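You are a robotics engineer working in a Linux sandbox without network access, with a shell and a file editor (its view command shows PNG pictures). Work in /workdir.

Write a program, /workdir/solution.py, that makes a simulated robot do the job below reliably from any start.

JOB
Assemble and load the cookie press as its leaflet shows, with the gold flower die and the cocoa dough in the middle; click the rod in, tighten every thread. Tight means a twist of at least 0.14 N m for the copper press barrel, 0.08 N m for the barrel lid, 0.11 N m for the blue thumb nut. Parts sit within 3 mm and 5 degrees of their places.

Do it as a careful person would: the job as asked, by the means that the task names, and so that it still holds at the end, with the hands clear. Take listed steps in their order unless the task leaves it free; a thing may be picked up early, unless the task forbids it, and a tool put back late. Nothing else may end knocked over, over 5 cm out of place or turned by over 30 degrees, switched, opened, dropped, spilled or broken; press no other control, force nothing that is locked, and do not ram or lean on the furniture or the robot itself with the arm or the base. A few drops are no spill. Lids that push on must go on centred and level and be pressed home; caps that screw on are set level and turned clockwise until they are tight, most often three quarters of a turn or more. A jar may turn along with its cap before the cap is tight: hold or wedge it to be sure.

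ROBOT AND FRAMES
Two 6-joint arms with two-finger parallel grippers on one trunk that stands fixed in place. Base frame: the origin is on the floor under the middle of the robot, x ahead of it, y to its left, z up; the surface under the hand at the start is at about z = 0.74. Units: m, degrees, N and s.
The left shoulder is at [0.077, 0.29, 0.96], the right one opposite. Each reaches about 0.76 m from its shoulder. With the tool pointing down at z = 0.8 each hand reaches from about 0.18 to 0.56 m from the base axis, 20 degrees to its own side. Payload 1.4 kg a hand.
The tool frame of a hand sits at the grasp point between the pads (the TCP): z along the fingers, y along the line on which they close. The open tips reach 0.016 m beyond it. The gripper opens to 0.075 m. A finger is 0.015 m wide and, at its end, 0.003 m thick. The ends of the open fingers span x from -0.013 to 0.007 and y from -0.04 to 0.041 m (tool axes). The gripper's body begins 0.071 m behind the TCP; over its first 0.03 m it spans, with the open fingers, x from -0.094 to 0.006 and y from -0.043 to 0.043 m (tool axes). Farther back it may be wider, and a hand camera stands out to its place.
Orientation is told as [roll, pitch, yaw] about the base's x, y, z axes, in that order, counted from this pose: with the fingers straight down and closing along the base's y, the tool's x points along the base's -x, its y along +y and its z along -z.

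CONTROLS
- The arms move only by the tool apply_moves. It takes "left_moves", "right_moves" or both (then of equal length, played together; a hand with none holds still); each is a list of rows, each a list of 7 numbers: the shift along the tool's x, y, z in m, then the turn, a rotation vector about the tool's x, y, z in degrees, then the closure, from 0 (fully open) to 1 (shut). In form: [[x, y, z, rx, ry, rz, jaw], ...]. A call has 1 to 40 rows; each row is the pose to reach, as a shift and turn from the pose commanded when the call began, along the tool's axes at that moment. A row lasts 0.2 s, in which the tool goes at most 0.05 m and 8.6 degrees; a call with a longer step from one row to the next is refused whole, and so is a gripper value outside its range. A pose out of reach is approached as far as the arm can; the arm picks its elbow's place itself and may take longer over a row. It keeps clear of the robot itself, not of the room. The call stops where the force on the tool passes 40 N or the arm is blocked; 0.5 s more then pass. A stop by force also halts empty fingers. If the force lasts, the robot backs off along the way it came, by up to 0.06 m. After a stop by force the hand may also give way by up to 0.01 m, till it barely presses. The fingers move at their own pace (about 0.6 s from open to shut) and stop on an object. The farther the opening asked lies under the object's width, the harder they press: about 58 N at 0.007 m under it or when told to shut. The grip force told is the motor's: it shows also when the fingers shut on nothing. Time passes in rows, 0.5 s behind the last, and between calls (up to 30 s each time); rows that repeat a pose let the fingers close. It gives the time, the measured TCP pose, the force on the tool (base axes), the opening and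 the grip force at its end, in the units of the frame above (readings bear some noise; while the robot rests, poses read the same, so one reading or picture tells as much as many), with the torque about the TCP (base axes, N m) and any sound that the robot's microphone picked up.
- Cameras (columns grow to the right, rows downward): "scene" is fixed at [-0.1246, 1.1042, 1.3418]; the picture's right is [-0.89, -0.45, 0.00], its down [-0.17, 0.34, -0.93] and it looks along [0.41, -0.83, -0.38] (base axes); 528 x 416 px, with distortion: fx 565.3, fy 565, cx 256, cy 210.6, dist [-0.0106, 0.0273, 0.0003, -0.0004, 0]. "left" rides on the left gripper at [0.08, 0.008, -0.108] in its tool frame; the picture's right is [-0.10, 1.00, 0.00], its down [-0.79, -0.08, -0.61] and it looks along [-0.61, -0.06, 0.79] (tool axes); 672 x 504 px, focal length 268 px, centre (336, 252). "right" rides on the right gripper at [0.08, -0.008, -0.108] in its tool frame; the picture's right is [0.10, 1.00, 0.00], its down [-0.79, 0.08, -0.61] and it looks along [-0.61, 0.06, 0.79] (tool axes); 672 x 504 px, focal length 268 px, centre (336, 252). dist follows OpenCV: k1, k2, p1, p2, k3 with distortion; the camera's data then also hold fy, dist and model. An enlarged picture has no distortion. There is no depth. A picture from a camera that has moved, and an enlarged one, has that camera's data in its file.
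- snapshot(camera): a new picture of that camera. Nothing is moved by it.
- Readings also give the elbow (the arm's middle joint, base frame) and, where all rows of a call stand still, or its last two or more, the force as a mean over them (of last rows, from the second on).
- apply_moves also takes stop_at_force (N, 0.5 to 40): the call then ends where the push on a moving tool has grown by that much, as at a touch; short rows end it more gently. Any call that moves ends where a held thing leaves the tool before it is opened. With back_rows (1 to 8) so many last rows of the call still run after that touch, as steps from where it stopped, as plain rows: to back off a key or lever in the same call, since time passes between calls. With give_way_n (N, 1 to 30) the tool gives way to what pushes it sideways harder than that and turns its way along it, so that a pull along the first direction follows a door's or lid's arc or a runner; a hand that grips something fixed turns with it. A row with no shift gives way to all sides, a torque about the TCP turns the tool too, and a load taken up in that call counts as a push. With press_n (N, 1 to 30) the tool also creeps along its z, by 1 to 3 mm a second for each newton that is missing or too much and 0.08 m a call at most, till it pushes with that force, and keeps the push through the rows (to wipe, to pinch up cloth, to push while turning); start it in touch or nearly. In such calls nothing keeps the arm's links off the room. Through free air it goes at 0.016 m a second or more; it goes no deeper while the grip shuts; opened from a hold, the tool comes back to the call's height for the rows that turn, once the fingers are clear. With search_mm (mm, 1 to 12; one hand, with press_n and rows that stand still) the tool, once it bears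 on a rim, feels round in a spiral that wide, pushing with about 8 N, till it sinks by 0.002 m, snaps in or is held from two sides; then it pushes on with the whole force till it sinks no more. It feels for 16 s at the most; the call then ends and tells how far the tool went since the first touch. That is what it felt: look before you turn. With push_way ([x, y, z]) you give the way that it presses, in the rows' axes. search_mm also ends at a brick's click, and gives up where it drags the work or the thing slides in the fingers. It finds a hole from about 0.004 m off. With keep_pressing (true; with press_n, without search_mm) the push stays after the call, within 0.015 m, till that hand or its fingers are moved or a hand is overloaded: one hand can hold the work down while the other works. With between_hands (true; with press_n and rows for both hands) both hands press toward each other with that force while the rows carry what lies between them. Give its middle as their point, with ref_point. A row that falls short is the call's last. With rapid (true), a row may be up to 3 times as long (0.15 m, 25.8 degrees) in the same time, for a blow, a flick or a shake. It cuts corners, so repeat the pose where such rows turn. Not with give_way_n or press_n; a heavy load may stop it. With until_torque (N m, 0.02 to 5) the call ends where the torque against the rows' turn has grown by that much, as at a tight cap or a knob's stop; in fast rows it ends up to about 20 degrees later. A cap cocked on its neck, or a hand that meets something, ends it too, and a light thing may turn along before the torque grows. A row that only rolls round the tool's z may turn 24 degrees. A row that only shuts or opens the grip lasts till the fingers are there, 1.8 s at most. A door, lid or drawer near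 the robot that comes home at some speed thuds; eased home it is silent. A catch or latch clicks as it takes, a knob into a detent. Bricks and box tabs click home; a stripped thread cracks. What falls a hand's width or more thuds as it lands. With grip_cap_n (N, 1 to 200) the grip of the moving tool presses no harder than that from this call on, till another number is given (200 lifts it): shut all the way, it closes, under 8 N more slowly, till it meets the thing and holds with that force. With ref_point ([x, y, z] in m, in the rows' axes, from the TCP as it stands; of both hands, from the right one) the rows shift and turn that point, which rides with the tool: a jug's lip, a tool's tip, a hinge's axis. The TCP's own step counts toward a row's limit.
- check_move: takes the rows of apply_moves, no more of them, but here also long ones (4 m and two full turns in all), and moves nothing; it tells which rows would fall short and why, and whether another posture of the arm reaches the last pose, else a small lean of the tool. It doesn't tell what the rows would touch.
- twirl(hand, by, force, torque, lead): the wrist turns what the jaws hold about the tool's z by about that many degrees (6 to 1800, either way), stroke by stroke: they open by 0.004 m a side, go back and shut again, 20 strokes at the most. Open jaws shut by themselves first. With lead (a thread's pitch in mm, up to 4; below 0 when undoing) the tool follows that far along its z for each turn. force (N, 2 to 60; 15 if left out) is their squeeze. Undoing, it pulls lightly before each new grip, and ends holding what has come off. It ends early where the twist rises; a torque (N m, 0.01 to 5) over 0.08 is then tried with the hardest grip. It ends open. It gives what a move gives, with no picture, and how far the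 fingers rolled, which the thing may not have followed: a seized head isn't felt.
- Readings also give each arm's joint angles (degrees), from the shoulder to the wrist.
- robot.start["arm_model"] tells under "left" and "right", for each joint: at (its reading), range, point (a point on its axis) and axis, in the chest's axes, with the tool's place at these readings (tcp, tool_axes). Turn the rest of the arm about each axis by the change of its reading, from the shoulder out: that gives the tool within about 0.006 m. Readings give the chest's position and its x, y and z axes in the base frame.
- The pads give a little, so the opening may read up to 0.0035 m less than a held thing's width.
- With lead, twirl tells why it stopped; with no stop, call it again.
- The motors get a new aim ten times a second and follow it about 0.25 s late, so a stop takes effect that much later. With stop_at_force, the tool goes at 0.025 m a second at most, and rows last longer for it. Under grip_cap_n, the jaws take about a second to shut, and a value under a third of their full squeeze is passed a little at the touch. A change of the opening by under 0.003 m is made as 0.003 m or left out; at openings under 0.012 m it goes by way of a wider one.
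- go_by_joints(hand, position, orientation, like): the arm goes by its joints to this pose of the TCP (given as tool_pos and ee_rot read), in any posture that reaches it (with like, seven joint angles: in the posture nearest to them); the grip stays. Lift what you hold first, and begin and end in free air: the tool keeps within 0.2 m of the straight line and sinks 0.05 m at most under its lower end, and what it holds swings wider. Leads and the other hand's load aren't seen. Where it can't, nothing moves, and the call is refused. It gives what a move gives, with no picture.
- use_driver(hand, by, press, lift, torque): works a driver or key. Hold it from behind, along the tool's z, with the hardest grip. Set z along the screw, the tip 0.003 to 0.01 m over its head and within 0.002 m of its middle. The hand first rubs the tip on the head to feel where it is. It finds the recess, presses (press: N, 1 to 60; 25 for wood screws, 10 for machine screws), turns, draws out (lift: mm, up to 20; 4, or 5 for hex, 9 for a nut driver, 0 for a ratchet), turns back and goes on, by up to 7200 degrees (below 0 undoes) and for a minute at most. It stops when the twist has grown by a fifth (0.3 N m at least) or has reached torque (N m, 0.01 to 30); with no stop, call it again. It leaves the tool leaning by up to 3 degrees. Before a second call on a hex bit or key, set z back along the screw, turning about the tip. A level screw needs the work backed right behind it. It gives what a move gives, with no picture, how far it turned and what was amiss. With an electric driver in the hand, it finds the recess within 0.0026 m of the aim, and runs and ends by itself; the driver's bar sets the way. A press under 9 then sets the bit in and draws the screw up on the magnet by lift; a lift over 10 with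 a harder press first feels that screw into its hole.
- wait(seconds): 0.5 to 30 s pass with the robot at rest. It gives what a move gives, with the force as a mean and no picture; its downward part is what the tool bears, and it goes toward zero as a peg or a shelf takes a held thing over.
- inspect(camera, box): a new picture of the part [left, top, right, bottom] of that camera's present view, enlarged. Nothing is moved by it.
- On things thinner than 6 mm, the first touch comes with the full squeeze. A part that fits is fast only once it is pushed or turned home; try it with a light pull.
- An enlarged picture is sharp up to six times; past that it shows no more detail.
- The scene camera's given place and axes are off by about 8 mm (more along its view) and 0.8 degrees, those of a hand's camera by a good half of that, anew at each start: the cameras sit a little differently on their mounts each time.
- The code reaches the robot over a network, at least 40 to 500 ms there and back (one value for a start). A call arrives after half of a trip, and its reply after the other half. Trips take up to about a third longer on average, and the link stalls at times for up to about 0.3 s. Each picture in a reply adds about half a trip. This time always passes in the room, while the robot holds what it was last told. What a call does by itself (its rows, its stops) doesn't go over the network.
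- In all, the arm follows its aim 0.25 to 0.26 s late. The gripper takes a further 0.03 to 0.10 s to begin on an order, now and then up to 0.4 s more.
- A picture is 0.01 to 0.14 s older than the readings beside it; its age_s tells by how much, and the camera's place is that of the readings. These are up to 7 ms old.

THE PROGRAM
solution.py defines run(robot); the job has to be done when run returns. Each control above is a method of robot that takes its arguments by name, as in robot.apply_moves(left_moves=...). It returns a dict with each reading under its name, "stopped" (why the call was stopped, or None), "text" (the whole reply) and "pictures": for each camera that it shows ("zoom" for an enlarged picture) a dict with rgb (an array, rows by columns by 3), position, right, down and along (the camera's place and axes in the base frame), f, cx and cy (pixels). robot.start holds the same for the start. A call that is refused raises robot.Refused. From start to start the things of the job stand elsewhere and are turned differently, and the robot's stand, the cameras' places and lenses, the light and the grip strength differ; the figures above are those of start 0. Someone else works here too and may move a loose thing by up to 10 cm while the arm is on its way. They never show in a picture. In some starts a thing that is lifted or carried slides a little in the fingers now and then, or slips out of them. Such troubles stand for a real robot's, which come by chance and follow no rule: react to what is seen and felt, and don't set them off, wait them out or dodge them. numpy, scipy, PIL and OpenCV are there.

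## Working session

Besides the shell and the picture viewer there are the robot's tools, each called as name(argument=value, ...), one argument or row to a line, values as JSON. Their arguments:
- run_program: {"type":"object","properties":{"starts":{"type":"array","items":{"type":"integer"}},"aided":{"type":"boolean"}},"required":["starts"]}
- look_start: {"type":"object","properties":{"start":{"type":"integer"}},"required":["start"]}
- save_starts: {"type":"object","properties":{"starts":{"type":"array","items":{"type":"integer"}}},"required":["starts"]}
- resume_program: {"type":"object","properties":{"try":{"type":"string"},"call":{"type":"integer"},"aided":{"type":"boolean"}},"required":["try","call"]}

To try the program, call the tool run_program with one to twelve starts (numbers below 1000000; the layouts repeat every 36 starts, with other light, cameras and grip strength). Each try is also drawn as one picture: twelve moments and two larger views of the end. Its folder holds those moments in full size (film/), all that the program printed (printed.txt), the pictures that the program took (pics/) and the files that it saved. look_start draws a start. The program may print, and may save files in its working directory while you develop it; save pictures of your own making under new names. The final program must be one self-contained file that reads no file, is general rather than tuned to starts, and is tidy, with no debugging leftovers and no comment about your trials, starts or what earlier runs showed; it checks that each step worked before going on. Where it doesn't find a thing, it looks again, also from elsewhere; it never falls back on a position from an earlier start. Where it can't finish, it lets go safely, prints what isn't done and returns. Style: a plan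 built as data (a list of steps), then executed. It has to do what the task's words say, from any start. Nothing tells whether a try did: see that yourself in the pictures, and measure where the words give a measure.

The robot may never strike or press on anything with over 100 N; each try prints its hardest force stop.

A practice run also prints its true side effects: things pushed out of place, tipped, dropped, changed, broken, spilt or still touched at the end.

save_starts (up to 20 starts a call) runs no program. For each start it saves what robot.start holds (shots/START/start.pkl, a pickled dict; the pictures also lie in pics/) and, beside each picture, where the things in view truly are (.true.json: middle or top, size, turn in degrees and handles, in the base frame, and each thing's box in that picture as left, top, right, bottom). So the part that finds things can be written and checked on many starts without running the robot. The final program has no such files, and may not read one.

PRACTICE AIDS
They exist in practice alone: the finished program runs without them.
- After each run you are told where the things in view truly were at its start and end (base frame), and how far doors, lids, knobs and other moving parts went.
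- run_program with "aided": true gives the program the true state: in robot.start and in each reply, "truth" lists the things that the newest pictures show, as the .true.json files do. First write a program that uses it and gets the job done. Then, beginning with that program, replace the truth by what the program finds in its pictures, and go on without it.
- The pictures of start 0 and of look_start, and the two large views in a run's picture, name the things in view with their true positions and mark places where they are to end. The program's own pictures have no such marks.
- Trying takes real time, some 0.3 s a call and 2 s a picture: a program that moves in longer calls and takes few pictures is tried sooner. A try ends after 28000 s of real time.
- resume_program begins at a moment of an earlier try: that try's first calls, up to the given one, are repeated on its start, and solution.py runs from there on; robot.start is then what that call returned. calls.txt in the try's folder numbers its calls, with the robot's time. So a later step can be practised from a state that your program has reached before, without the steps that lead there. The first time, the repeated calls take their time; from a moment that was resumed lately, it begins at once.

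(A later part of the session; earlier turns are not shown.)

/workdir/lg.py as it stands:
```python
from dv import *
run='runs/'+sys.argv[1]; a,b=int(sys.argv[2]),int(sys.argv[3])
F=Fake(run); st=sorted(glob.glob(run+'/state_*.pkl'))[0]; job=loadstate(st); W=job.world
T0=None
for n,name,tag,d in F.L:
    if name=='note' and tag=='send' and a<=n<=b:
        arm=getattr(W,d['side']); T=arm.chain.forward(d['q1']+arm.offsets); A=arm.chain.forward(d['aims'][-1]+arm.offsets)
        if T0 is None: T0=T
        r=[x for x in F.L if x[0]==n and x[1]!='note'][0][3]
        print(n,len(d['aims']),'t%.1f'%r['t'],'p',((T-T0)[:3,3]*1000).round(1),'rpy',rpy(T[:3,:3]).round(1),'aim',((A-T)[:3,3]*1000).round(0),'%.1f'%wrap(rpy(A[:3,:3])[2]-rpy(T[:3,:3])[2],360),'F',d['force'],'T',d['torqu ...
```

```bash
cd /workdir && cat tr.sh && cat fm.py && ./tr.sh 111_start106 60 262 1 | cut -c1-190 | head -150
```

```text
#!/bin/bash
# tr.sh run [from] [to] [f]
awk -v a=${2:-0} -v b=${3:-99999} -v f=${4:-0} '{n=substr($1,2,length($1)-2)+0} n>=a && n<=b && (f || $2!="find") && $3!="state"' runs/$1/trace.txt | sed 's/  */ /g; s/\[ /[/g; s/ \]/]/g' | cut -c1-170
import sys,glob
from PIL import Image
run=sys.argv[1]; ims=[]
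for a in sys.argv[2:]:
    f=glob.glob(f'runs/{run}/fit_{int(a):03d}.jpg')+glob.glob(f'runs/{run}/pics/{int(a):03d}_*.png') if not a.startswith('p') else glob.glob(f'runs/{run}/pics/{int(a[1:]):03d}_*.png')
    ims.append(Image.open(f[0]).convert('RGB').resize((672,504)))
c=2 if len(ims)<=4 else 3; r=(len(ims)+c-1)//c; c=min(c,len(ims))
M=Image.new('RGB',(672*c,504*r))
for k,i in enumerate(ims): M.paste(i,(k%c*672,k//c*504))
if c==3: M=M.resize((1500,int(M.height*1500/M.width)))
M.save('v/a.png')
[61] find piston sup 0.86 seen 331 shift [0.01 -0. 0.02] turn [-0.04 -0.06 -0.]
[67] lower from 6.0 to -9.0 reached 0.6 off [-0.28 -0.01] tilt 0.3 F [-0.2 0.5 0.1]
[70] find piston sup 0.90 seen 448 shift [-0.1 -0. 0.38] turn [0.02 0.01 0.]
[72] find foot sup 0.85 seen 714 shift [0.78 -0.33 1.51] turn [-0.22 0.04 -0.]
[76] find foot sup 0.81 seen 676 shift [0.82 0.91 0.01] turn [-0.05 -0.02 0.]
[82] find foot sup 0.89 seen 663 shift [-0.08 -0.37 0.82] turn [0.03 0.04 -0.]
[82] take foot left cost 3.3 lean 0 w 56.4 f 29.0 grip err [1.14 -0.03 -1.15] [-0.13 -0.52 0.04]
[84] find foot sup 0.90 seen 663 shift [-0. -0. -0.01] turn [0.05 -0.01 0.]
[89] lower from 6.0 to -9.0 reached 0.4 off [0.1 -1.] tilt 0.2 F [-0.7 1.4 -0.9]
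[92] find foot sup 0.83 seen 706 shift [0.11 -0.05 0.53] turn [-0.11 0.04 0.]
[92] == step 2 insert die
[94] find die sup 0.84 seen 406 shift [0.04 1.62 2.59] turn [-0.04 -0.01 -0.]
[97] find die sup 0.81 seen 404 shift [0.41 0.75 -0.19] turn [0.08 -0.02 0.]
[103] find die sup 0.81 seen 391 shift [0.09 -0.05 0.36] turn [-0.12 -0.04 0.]
[103] take die left cost 3.3 lean 0 w 46.0 f 16.7 grip err [2.38 -0.01 0.74] [0.08 -0.11 -0.1]
[104] find die sup 0.81 seen 391 shift [-0. 0. 0.] turn [-0. 0. 0.]
[105] STOPPED stopped in row 8 (left hand): the held thing left the tool; the commanded pose is now the measured one
[105] !! insert die: the left arm was stopped: stopped in row 8 (left hand): the held thing left the tool; the commanded pose is now the measured one
[110] find foot sup 0.85 seen 542 shift [-0.07 -1.23 0.12] turn [0.04 -0.14 0.]
[111] find die sup 0.62 seen 87 shift [0.81 -0.16 -8.47] turn [-1.04 -0.59 -0.]
[113] find foot sup 0.84 seen 680 shift [0.51 1.96 0.38] turn [-0.07 0.07 -0.]
[114] find die sup 0.94 seen 84 shift [0.15 0.61 -0.17] turn [0.97 0.19 0.]
[116] find foot sup 0.86 seen 675 shift [-1.04 -1.85 -0.28] turn [-0.03 0.02 0.]
[117] find die sup 0.95 seen 127 shift [-0.55 -1.24 -0.19] turn [-0.38 0.13 -0.]
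[117] in_place die False [0.61 -0.68 8.16] tilt 0.5
[127] find die sup 0.35 seen 332 shift [1.85 3.23 2.01] turn [-0.01 -0.06 -0.]
[128] find die sup 0.40 seen 334 shift [1.54 3.39 3.01] turn [-0.04 -0.08 -0.]
[128] !! insert die: the die is not where it was
[139] find die sup 0.37 seen 328 shift [1.73 -0.24 2.05] turn [-0.06 -0.04 -0.]
[140] find die sup 0.41 seen 330 shift [0.9 0.07 3.03] turn [-0.08 -0.08 -0.]
[142] find die sup 0.30 seen 327 shift [0.21 0.05 -0.77] turn [-0.04 -0.05 0.]
[143] find die sup 0.31 seen 328 shift [0.02 0.63 -0.44] turn [-0.04 -0.05 0.]
[147] find die sup 0.28 seen 389 shift [0.59 -0.42 -1.05] turn [-0.59 -0.75 -0.]
[147] find die sup 0.36 seen 374 shift [-0.43 0.41 9.03] turn [-5.97 -9.4 -0.13]
[147] take die left cost 3.5 lean 0 w 46.0 f 17.1 grip err [-1.6 -0.01 -7.8] [0.59 10.95 0.16]
[148] find die sup 0.63 seen 386 shift [0.19 -0.19 -0.5] turn [-4.29 -6.21 -0.14]
[150] find die sup 0.87 seen 381 shift [-0.05 0.18 -0.46] turn [-4.28 -1.43 -0.04]
[151] find foot sup 0.81 seen 567 shift [-1.78 0.07 0.33] turn [0.23 0.37 -0.]
[154] find die sup 0.87 seen 381 shift [-0.02 0.02 -0.1] turn [-0.53 -0.13 0.01]
[154] find press sup 0.95 seen 292 shift [0.24 2.6 0.3] turn [0.01 0.03 -0.]
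[154] sight die shift [0.26 2.59 0.3] at [0.24 -3.86 41.47]
[164] find die sup 0.86 seen 382 shift [0. 0. 0.03] turn [0.01 0. 0.]
[164] find press sup 0.95 seen 273 shift [0.12 0.41 -0.33] turn [0.03 -0.01 -0.]
[164] sight die shift [0.12 0.39 -0.33] at [0.36 -3.03 41.24]
[174] find die sup 0.88 seen 381 shift [0. -0.01 -0.03] turn [-0.1 -0.02 0.]
[174] find press sup 0.95 seen 270 shift [1. -0.26 -0.3] turn [-0.02 -0.1 0.]
[174] sight die shift [0.93 -0.25 -0.31] at [0.12 -2.58 41.35]
[185] lower from 36.6 to 30.6 reached 42.2 off [-1.1 -2.04] tilt 1.6 F [0.8 -5.3 7.2]
[186] find die sup 0.86 seen 381 shift [0. 0. 0.03] turn [0.05 -0.01 -0.]
[186] find press sup 0.95 seen 276 shift [-0.94 0.47 0.39] turn [0.02 -0.01 -0.]
[186] sight die shift [-0.95 0.45 0.39] at [0.48 -2.69 41.16]
[188] find die sup 0.84 seen 379 shift [0.02 -0.05 -0.02] turn [0.31 0.16 0.03]
[189] find foot sup 0.83 seen 429 shift [0.44 -3.38 -1.] turn [0.09 0.12 -0.]
[192] find die sup 0.87 seen 380 shift [0.01 -0.01 -0.06] turn [-0.07 0.07 0.01]
[192] find press sup 0.12 seen 271 shift [-0.66 -3.54 0.15] turn [0. 0. 0.]
[192] !! insert die: the foot is not under the hand
[203] find die sup 0.88 seen 378 shift [-0.02 -0.03 -0.05] turn [0.2 -0.31 0.01]
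[206] find die sup 0.85 seen 379 shift [0.03 -0.01 0.09] turn [0.38 0.15 0.02]
[207] find foot sup 0.80 seen 518 shift [0.43 -1.06 0.05] turn [0.12 0.36 -0.]
[209] find die sup 0.89 seen 380 shift [-0. 0.01 -0.] turn [-0.04 0.01 0.]
[209] find press sup 0.09 seen 277 shift [0.94 1.38 -1.12] turn [0.01 0. -0.]
[209] !! insert die: the foot is not under the hand
[220] find die sup 0.86 seen 378 shift [0.03 -0.02 -0.08] turn [0.26 -0.27 0.03]
[223] find die sup 0.86 seen 378 shift [0.02 -0.02 0.08] turn [0.27 -0.05 0.01]
[224] find foot sup 0.82 seen 514 shift [-1.03 -0.75 -0.36] turn [0.06 0.24 -0.]
[227] find die sup 0.89 seen 379 shift [-0. 0.06 0.1] turn [-0.05 -0.04 -0.]
[227] find press sup 0.24 seen 357 shift [0.05 -3.62 0.01] turn [0.01 -0.01 0.]
[227] !! insert die: the foot is not under the hand
[254] find die sup 0.87 seen 378 shift [0.09 0.01 -0.12] turn [0.08 -0.09 0.01]
[257] find die sup 0.88 seen 379 shift [0.02 -0.01 0.08] turn [0.21 0.02 0.01]
[258] find foot sup 0.82 seen 534 shift [0.72 0.69 -0.3] turn [0.08 0.27 -0.]
[260] find die sup 0.91 seen 380 shift [0. 0.05 0.08] turn [-0. -0. -0.]
[260] find press sup 0.20 seen 338 shift [-1.01 -2.59 -1.64] turn [0.01 -0. -0.]
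[260] !! insert die: the foot is not under the hand
[260] Traceback (most recent call last):
[262] !! Not done from insert die
```

```bash
cd /workdir && ls runs/111_start106 | grep fit_ | tr '\n' ' ' | cut -c1-900; echo; python3 fm.py 111_start106 104 114 128 148 174 192
```

```text
fit_052.jpg fit_055.jpg fit_059.jpg fit_061.jpg fit_070.jpg fit_072.jpg fit_076.jpg fit_082.jpg fit_084.jpg fit_092.jpg fit_094.jpg fit_097.jpg fit_103.jpg fit_104.jpg fit_110.jpg fit_111.jpg fit_113.jpg fit_114.jpg fit_116.jpg fit_117.jpg fit_127.jpg fit_128.jpg fit_139.jpg fit_140.jpg fit_142.jpg fit_143.jpg fit_147.jpg fit_148.jpg fit_150.jpg fit_151.jpg fit_154.jpg fit_164.jpg fit_174.jpg fit_186.jpg fit_188.jpg fit_189.jpg fit_192.jpg fit_203.jpg fit_206.jpg fit_207.jpg fit_209.jpg fit_220.jpg fit_223.jpg fit_224.jpg fit_227.jpg fit_254.jpg fit_257.jpg fit_258.jpg fit_260.jpg 
```

View /workdir/v/a.png

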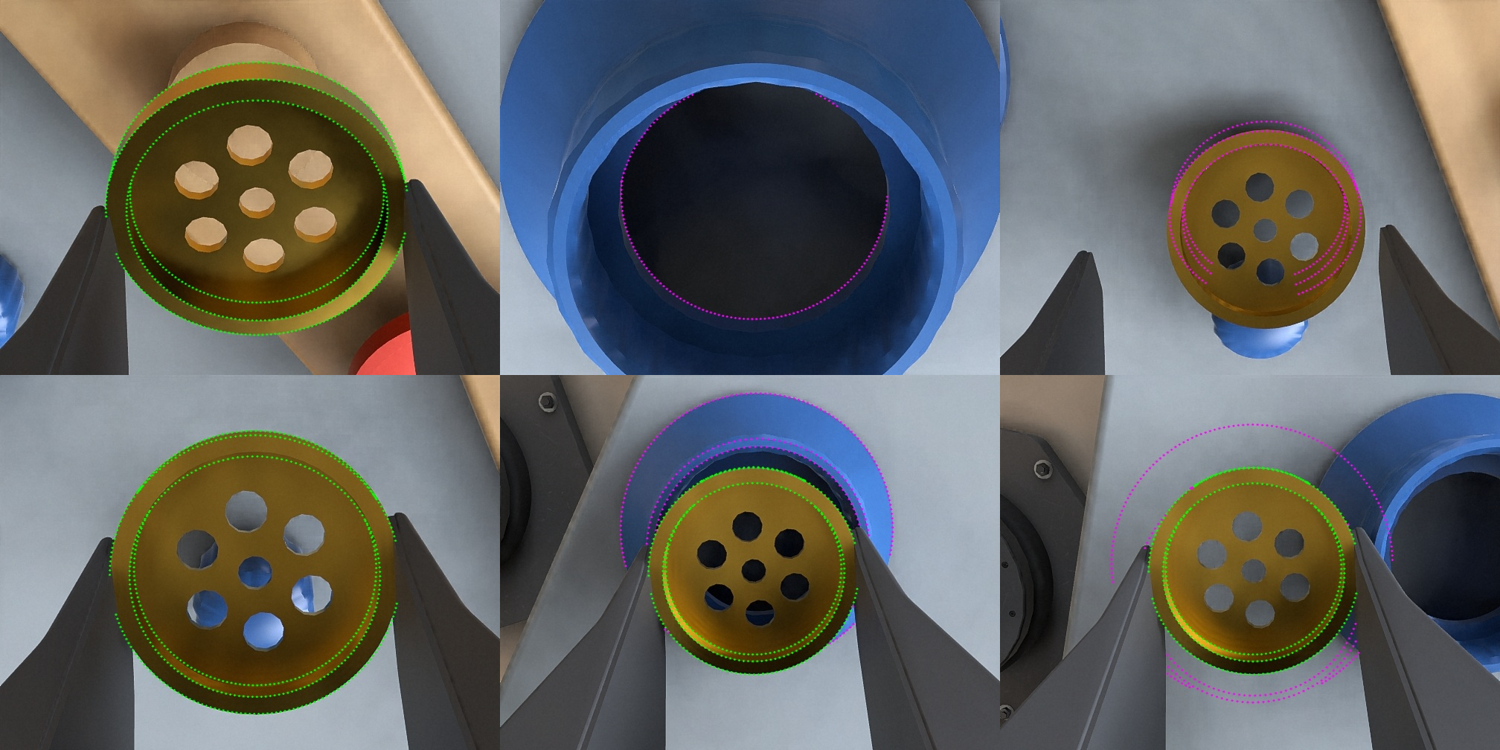

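```bash
cd /workdir && ./tr.sh 111_start116 40 153 1 | cut -c1-170 | head -70; echo ------; ./tr.sh 111_start123 50 260 1 | cut -c1-170 | head -90
```

```text
[50] == step 1 stand foot
[50] choose_site left [0.36 0.34 0.74] ['lid']
[52] find lid sup 0.02 seen 452 shift [0.48 1.36 1.07] turn [0. -0.02 -0.]
[53] find lid sup 0.07 seen 430 shift [26.82 0.21 1.44] turn [0.02 0.01 -0.]
[53] !! stand foot: the lid is not where it was
[62] choose_site left [0.34 0.34 0.74] []
[64] find foot sup 0.73 seen 705 shift [0.98 -0.91 0.92] turn [-0.29 0.14 0.]
[68] find foot sup 0.75 seen 679 shift [0.79 0.29 -0.15] turn [0. 0.04 -0.]
[74] find foot sup 0.26 seen 663 shift [-0.09 0.33 -3.1] turn [-0.01 0.51 0.]
[74] find foot sup 0.66 seen 676 shift [1.19 -0.42 -15.58] turn [4.59 6.59 -0.04]
[75] STOPPED stopped in row 1 (left hand): the held thing left the tool; the commanded pose is now the measured one
[75] !! stand foot: the left arm was stopped: stopped in row 1 (left hand): the held thing left the tool; the commanded pose is now the measured one
[88] choose_site left [0.34 0.34 0.74] []
[90] find foot sup 0.76 seen 705 shift [0.46 -2.7 0.8] turn [-0.15 0.12 0.]
[100] find foot sup 0.73 seen 678 shift [0.55 1.65 0.7] turn [-0.16 0.01 0.]
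[108] find foot sup 0.79 seen 671 shift [-0.07 0.03 0.37] turn [0.04 0.01 -0.]
[108] take foot left cost 2.3 lean 0 w 56.3 f 30.4 grip err [4.07 0.05 2.42] [0.04 0.84 0.09]
[110] find foot sup 0.83 seen 671 shift [0. 0.02 -0.] turn [0.03 -0.01 -0.]
[116] lower from 6.0 to -9.0 reached -0.4 off [1.69 1.31] tilt 0.2 F [-0.1 0.2 -1.7]
[119] find foot sup 0.74 seen 712 shift [-0.03 -0.65 0.34] turn [0.03 0.2 -0.]
[119] == step 2 insert die
[121] find die sup 0.76 seen 407 shift [1.58 -0.89 1.63] turn [-0.02 0.02 -0.]
[131] find die sup 0.77 seen 404 shift [-0.42 0.3 0.21] turn [0.04 0.07 -0.]
[143] !! insert die: the die is not between the fingers
[152] !! insert die: neither hand can get at the die
[152] !! insert die: neither hand can get at the die
[152] !! insert die: neither hand can get at the die
[152] !! insert die: neither hand can get at the die
[152] !! insert die: neither hand can get at the die
[152] Traceback (most recent call last):
[153] !! Not done from insert die
------
[50] == step 1 stand foot
[50] choose_site left [0.34 0.17 0.74] []
[52] find foot sup 0.88 seen 696 shift [0.95 -1.9 1.61] turn [-0.21 -0.28 -0.]
[55] find foot sup 0.90 seen 674 shift [0.62 0.72 0.93] turn [-0.14 -0.02 -0.]
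[61] find foot sup 0.87 seen 672 shift [-0.54 0.19 0.86] turn [-0.16 -0.11 -0.01]
[61] take foot left cost 4.5 lean 20 w 56.0 f 29.7 grip err [3.14 0.21 -0.46] [0.31 -0.32 0.04]
[63] find foot sup 0.91 seen 673 shift [0. -0.01 -0.01] turn [0. 0.01 -0.]
[69] lower from 6.0 to -9.0 reached -0.8 off [0.22 -0.78] tilt 0.2 F [-0.9 0.9 -1.3]
[72] find foot sup 0.87 seen 700 shift [-0.08 -0.35 -0.52] turn [-0.1 -0.11 -0.]
[72] == step 2 insert die
[74] find die sup 0.86 seen 406 shift [2.95 0.52 0.71] turn [0.05 -0.07 0.]
[77] find die sup 0.82 seen 404 shift [0.65 -0.09 -0.47] turn [0.07 -0.01 0.]
[81] find die sup 0.82 seen 392 shift [-0.23 0.05 0.16] turn [-0.07 0.03 -0.]
[81] take die left cost 2.9 lean 0 w 46.4 f 16.9 grip err [0.94 -0.04 -0.39] [0.12 -0.41 -0.28]
[82] find die sup 0.84 seen 392 shift [0.01 0. -0.01] turn [-0.03 -0.01 -0.]
[84] find die sup 0.85 seen 393 shift [-0.01 0.04 0.03] turn [0.04 0.08 -0.]
[85] find foot sup 0.88 seen 678 shift [-2.39 -0.09 -0.5] turn [-0.02 0.12 -0.]
[88] find die sup 0.87 seen 393 shift [-0.05 0.09 0.14] turn [0.07 0.15 0.]
[88] find press sup 0.88 seen 314 shift [1.35 1.91 -0.19] turn [-0.04 0.01 -0.]
[88] sight die shift [1.36 1.93 -0.19] at [-2.04 -1.9 38.93]
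[91] find die sup 0.87 seen 393 shift [-0.01 0.01 0.01] turn [0.01 -0.04 0.]
[91] find press sup 0.86 seen 311 shift [-0.1 0.03 0.15] turn [-0.03 -0. 0.]
[91] sight die shift [-0.1 0.05 0.15] at [-0.5 -0.4 36.27]
[94] lower from 35.8 to 29.8 reached 31.7 off [-1.19 0.92] tilt 0.8 F [0.2 -0.2 -0.8]
[95] find die sup 0.85 seen 392 shift [-0.02 0.04 0.08] turn [0.2 0.06 -0.]
[95] find press sup 0.87 seen 338 shift [0.27 0.29 0.08] turn [-0.02 -0.03 0.]
[95] sight die shift [0.25 0.3 0.08] at [-1.29 0.4 32.28]
[98] find foot sup 0.87 seen 546 shift [-0.62 0.11 0.54] turn [0.07 0.02 -0.]
[99] find die sup 0.29 seen 281 shift [-1.29 -1.18 0.9] turn [-1.33 1.31 -0.]
[100] find die sup 0.33 seen 209 shift [-4.77 -4.43 -3.58] turn [-2.57 -0.99 -0.]
[102] find foot sup 0.80 seen 545 shift [0.34 0.86 -0.16] turn [-0.01 -0.07 -0.]
[103] find die sup 0.30 seen 333 shift [0.28 -1.21 0.89] turn [-0.45 0.48 -0.]
[104] find die sup 0.32 seen 326 shift [-0.1 -1.05 1.28] turn [-0.33 0.88 0.]
[106] find foot sup 0.83 seen 546 shift [0.68 -0.48 0.01] turn [0. -0.14 0.]
[107] find die sup 0.31 seen 292 shift [-3.15 -1.8 7.32] turn [-0.59 -1.2 -0.]
[108] find die sup 0.31 seen 258 shift [-1.78 -3.94 2.06] turn [0.74 0.61 0.]
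[110] find foot sup 0.86 seen 532 shift [-1.28 -2.15 -0.27] turn [-0.2 0.11 -0.]
[111] find die sup 0.39 seen 255 shift [-4.87 -1.41 3.87] turn [-0.78 0.09 0.]
[112] find die sup 0.32 seen 259 shift [-5.39 0.33 1.01] turn [-0.94 0.51 -0.]
[112] in_place die False [-2.4 -4.49 20.86] tilt 0.7
[112] prod False
[112] !! insert die: the die is not in its place
[114] find foot sup 0.81 seen 545 shift [0.65 1.86 0.] turn [0.04 -0.03 0.]
[115] find die sup 0.30 seen 323 shift [-0.05 -0.95 0.96] turn [-0.92 -0.34 -0.]
[116] find die sup 0.34 seen 263 shift [1.03 -4.62 2.33] turn [-1.98 0.51 -0.]
[118] find foot sup 0.83 seen 545 shift [0.68 0.34 0.19] turn [0.15 -0.07 0.]
[119] find die sup 0.28 seen 260 shift [-3.49 -0.84 2.67] turn [-0.11 -0.21 -0.]
[120] find die sup 0.31 seen 259 shift [-1.58 -3.99 1.94] turn [1.39 0.43 0.]
[122] find foot sup 0.86 seen 530 shift [-1.51 -2.31 -0.51] turn [-0.22 0.12 -0.]
[123] find die sup 0.39 seen 257 shift [-4.82 -1.48 3.61] turn [-0.83 0.32 0.]
[124] find die sup 0.39 seen 251 shift [-5.66 -0.38 1.39] turn [-1.49 -0.73 -0.]
[124] in_place die False [-3.62 -4.32 18.38] tilt 1.4
[179] find die sup 0.31 seen 216 shift [9.51 -4.95 -3.31] turn [-1.44 -0.82 0.]
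[180] find die sup 0.34 seen 323 shift [6.18 -0.31 1.23] turn [-2.2 1.48 -0.]
[180] !! insert die: the die is not where it was
[182] find foot sup 0.81 seen 544 shift [0.2 2.24 0.18] turn [0.24 0.04 -0.]
[183] find die sup 0.36 seen 259 shift [-3.31 -3.58 5.72] turn [-1.25 0.58 0.]
[184] find die sup 0.33 seen 332 shift [0.15 -1.06 1.22] turn [-0.64 0.89 0.]
[186] find foot sup 0.84 seen 545 shift [1.31 0.42 0.19] turn [0.07 -0.14 -0.]
[187] find die sup 0.28 seen 260 shift [-3.37 -0.95 2.46] turn [-0.29 -0.08 -0.]
[188] find die sup 0.31 seen 264 shift [-2.82 -0.67 1.42] turn [-1.26 -0.29 -0.]
[190] find foot sup 0.85 seen 530 shift [-1.81 -2.62 -0.67] turn [-0.28 0.15 -0.]
[191] find die sup 0.35 seen 240 shift [-5.72 -0.68 -1.39] turn [-1.36 0.53 -0.]
[192] find die sup 0.38 seen 263 shift [-5.35 0.74 -0.34] turn [-1.36 0.65 0.]
[192] in_place die False [-4.27 -3.35 16.65] tilt 1.3
[246] find die sup 0.32 seen 235 shift [9.11 -6.04 -1.26] turn [0.53 -1.5 0.]
[247] find die sup 0.36 seen 319 shift [5.88 -2.33 4.14] turn [-2.77 0.64 0.]
[247] !! insert die: the die is not where it was
[249] find foot sup 0.80 seen 544 shift [0.47 1.6 0.18] turn [0.19 -0.01 -0.]
[250] find die sup 0.30 seen 332 shift [0.19 -1.15 1.02] turn [-0.32 0.33 -0.]
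[251] find die sup 0.32 seen 276 shift [1.35 -4.59 1.55] turn [-1.8 -0.02 0.]
[253] find foot sup 0.83 seen 546 shift [1.39 0.85 0.06] turn [0.03 -0.12 0.]
[254] find die sup 0.29 seen 259 shift [-3.34 -0.87 2.35] turn [-0.59 -0.44 -0.]
[255] find die sup 0.31 seen 259 shift [-1.44 -3.94 1.68] turn [0.33 0.41 0.]
[257] find foot sup 0.85 seen 529 shift [-1.26 -2.22 -0.23] turn [-0.25 0.1 -0.]
[258] find die sup 0.38 seen 261 shift [-3.71 -3.23 -0.73] turn [-2.28 1.7 0.01]
[259] find die sup 0.38 seen 273 shift [-5.54 0.16 2.52] turn [-0.87 0.99 0.]
[259] in_place die False [-4.03 -3.9 19.52] tilt 1.2
```

```bash
cd /workdir && python3 fm.py 111_start123 91 95 99 103 111 115
```

```text
(no output)
```

View /workdir/v/a.png

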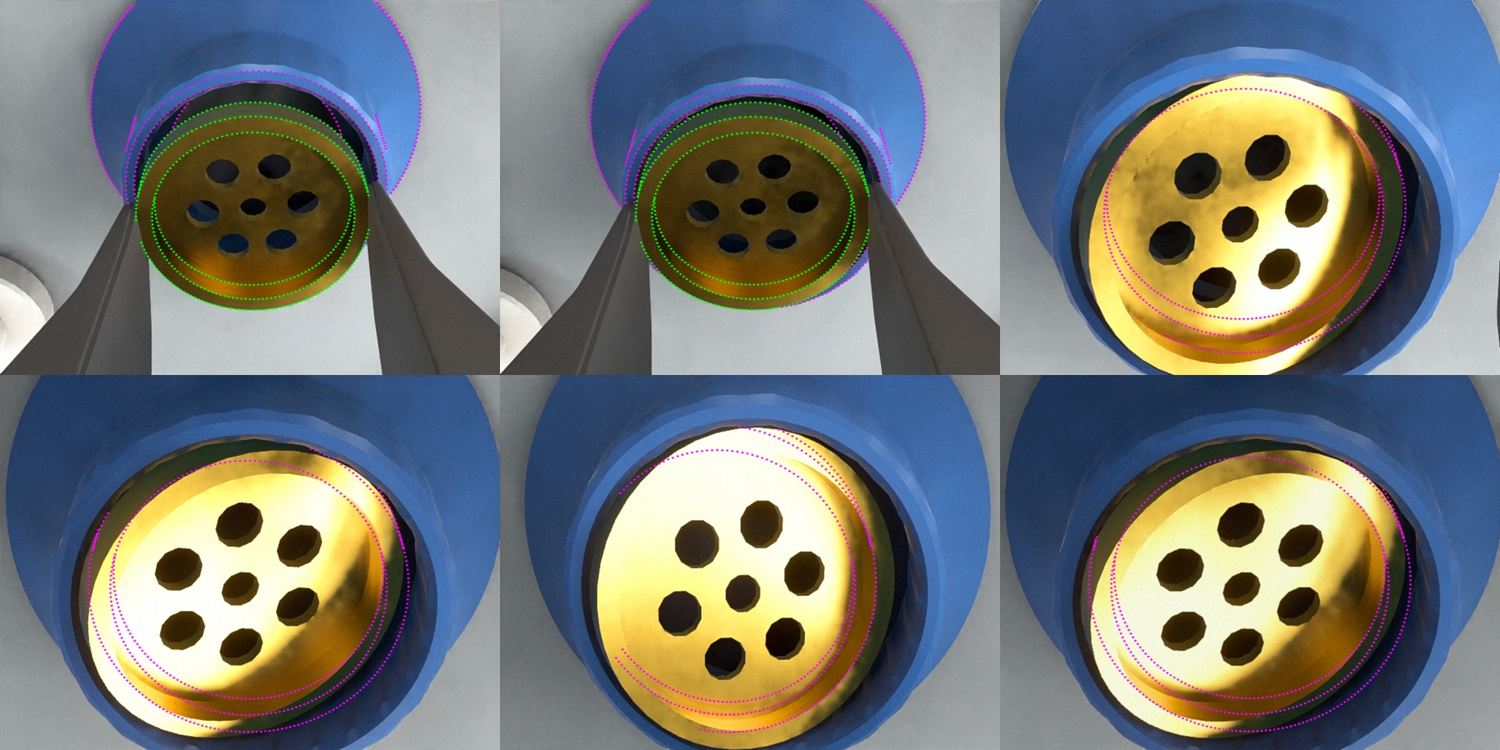

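```bash
cd /workdir && python3 lg.py 111_start116 119 153 | cut -c1-200; python3 fm.py 111_start116 121 131 p144 p146
```

```text
120 20 t271.6 p [0. 0. 0.] rpy [-0.1 -0.3 -0.9] aim [ 3. -1. -4.] -0.2 F [-2.7  0.5  1.3] T [-0.02  0.01 -0.04] w63.3 
122 7 t273.9 p [  0.5   0.9 -30. ] rpy [-0.1  0.5 -0.1] aim [ 0.  0. -5.] 0.2 F [-2.5  0.6  0.6] T [-0.04  0.02  0.  ] w63.3 
123 1 t274.7 p [  3.   -1.2 -29.5] rpy [-0.3  0.  -0.5] aim [4. 0. 0.] -0.4 F [-3.8  1.   0.5] T [ 0.02 -0.01 -0.01] w63.3 
124 1 t275.6 p [  4.8   0.5 -28.7] rpy [ 0.3 -0.3 -0.6] aim [ 2. -0.  0.] -0.6 F [ 0.8  0.6 -0.3] T [ 0.03  0.01 -0.01] w63.3 
125 1 t276.4 p [  4.7  -0.6 -27.1] rpy [ 0.1 -0.2 -0.7] aim [ 1. -1. -0.] -0.2 F [-2.4  0.8  0.3] T [ 0.06 -0.03 -0.03] w63.3 
126 1 t277.2 p [  4.6  -0.3 -29.6] rpy [ 0.2  0.1 -0.8] aim [ 0.  0. -5.] -0.2 F [-5.1  0.8  0.5] T [-0.03 -0.03  0.01] w63.3 
127 1 t278.0 p [  7.4   0.1 -25.6] rpy [ 0.2 -0.2 -0.8] aim [-1. -0. -2.] -0.3 F [-2.2  0.7  0.2] T [ 0.   -0.04  0.01] w63.3 
128 1 t278.8 p [  5.   -0.6 -29.8] rpy [ 0.2  0.7 -0.9] aim [-1.  0. -3.] -0.2 F [-5.1  0.8  1.2] T [-0.01 -0.02  0.04] w63.3 
129 1 t279.5 p [  5.6   0.3 -28.6] rpy [ 0.6  0.9 -0.9] aim [ 1. -0.  1.] 0.2 F [0.  0.3 0. ] T [-0.02 -0.02 -0.04] w63.3 
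130 1 t280.3 p [  5.6   0.4 -28.6] rpy [ 0.6  1.  -0.9] aim [ 1. -1.  2.] 0.3 F [-1.6  1.2 -1.2] T [-0.03  0.01 -0.02] w63.3 
132 1 t281.4 p [  4.8   0.5 -28.4] rpy [ 0.6  1.2 -0.9] aim [ 1. -2.  2.] -0.1 F [-0.1  0.8 -0.9] T [ 0.   -0.03 -0.01] w63.3 
133 1 t282.2 p [  4.8   0.7 -28.3] rpy [ 0.6  1.2 -0.9] aim [ 1. -1.  2.] -0.1 F [-0.3  0.1 -0.1] T [-0.02 -0.02  0.  ] w63.3 
134 1 t283.0 p [  3.4   0.3 -27.3] rpy [ 0.6  1.6 -0.5] aim [ 2. -1.  1.] 0.0 F [-3.2  0.1 -0.8] T [ 0.    0.02 -0.03] w63.3 
135 1 t283.8 p [  4.7   0.3 -28. ] rpy [ 0.6  1.4 -0.7] aim [-1. -0. -4.] -0.5 F [-2.7  0.5  0.5] T [0.   0.04 0.03] w63.3 
136 1 t284.6 p [  4.6   1.  -27. ] rpy [ 0.6  1.5 -0.8] aim [ 1. -1.  1.] -0.5 F [-0.7 -0.1  0.1] T [ 0.01 -0.05  0.02] w63.3 
137 1 t285.4 p [  4.3   0.5 -27.7] rpy [ 0.5  1.6 -0.8] aim [-0. -1. -6.] -0.2 F [-2.4  0.  -0.3] T [ 0.01  0.02 -0.03] w63.3 
138 1 t286.2 p [  4.4   0.8 -28.8] rpy [ 0.6  1.6 -0.8] aim [-0. -1. -5.] -0.2 F [0.3 0.9 0.1] T [ 0.04 -0.01  0.01] w63.3 
139 1 t287.0 p [  4.3   0.  -26.8] rpy [ 0.3  1.8 -0.8] aim [ 1. -1. -1.] -0.2 F [-4.2  0.7  0. ] T [ 0.   -0.05 -0.01] w63.3 
140 1 t287.8 p [  5.8  -0.  -26.2] rpy [ 0.4  1.5 -0.8] aim [ 2. -1. -0.] -0.2 F [-1.2  1.   0.2] T [0.   0.   0.02] w63.3 
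141 2 t293.5 p [  8.1  -0.  -24.9] rpy [ 0.4  1.2 -0.8] aim [-1. -1. -2.] -0.2 F [-1.3   0.14  0.15] T [0.02 0.02 0.  ] w3.0 
143 2 t296.0 p [  8.2  -0.3 -25.1] rpy [ 0.4  1.1 -0.8] aim [-1. -1. -1.] -0.2 F [ 0.54 -0.02  0.12] T [-0.04 -0.03 -0.01] w63.5 
144 5 t297.6 p [11.   0.2 -0.3] rpy [ 0.4  1.  -0.7] aim [ 3. -2.  9.] -0.3 F [ 0.  -0.7 -1.6] T [-0.04 -0.01 -0.01] w63.5 
145 23 t302.8 p [ 34.3 108.8  90.9] rpy [ -6.3 -13.9 -67.8] aim [1. 2. 7.] -0.3 F [0.5 0.1 0.3] T [ 0.   -0.03  0.02] w75.0 
147 37 t311.0 p [ 36.9 -81.   93.7] rpy [-0.5 -0.5 44.7] aim [-1. -2. -4.] 0.2 F [0.8 0.  0.8] T [-0.01  0.02 -0.01] w75.0 
149 12 t314.1 p [-92.1  -6.3 210.9] rpy [-11.3  -1.   36.5] aim [-1.  1.  1.] -0.0 F [4.2 0.1 2.4] T [0.04 0.08 0.02] w75.0 
151 18 t318.5 p [-130.   -13.6  217.2] rpy [  3.9  -7.3 -25.9] aim [-2. -1.  1.] -0.6 F [ 2.6 -0.4  2.5] T [-0.02  0.03  0.  ] w75.0 
153 15 t324.6 p [-163.8  133.3  167.5] rpy [-0.   0.6 24.9] aim [ 1. -1. -2.] 0.6 F [ 1.1 -0.4 -0.1] T [ 0.02  0.04 -0.02] w75.0 Traceback (most recent call last):
  File "/workdir/fm.py", line 6, in <module>
    ims.append(Image.open(f[0]).convert('RGB').resize((672,504)))
                          ~^^^
IndexError: list index out of range
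```

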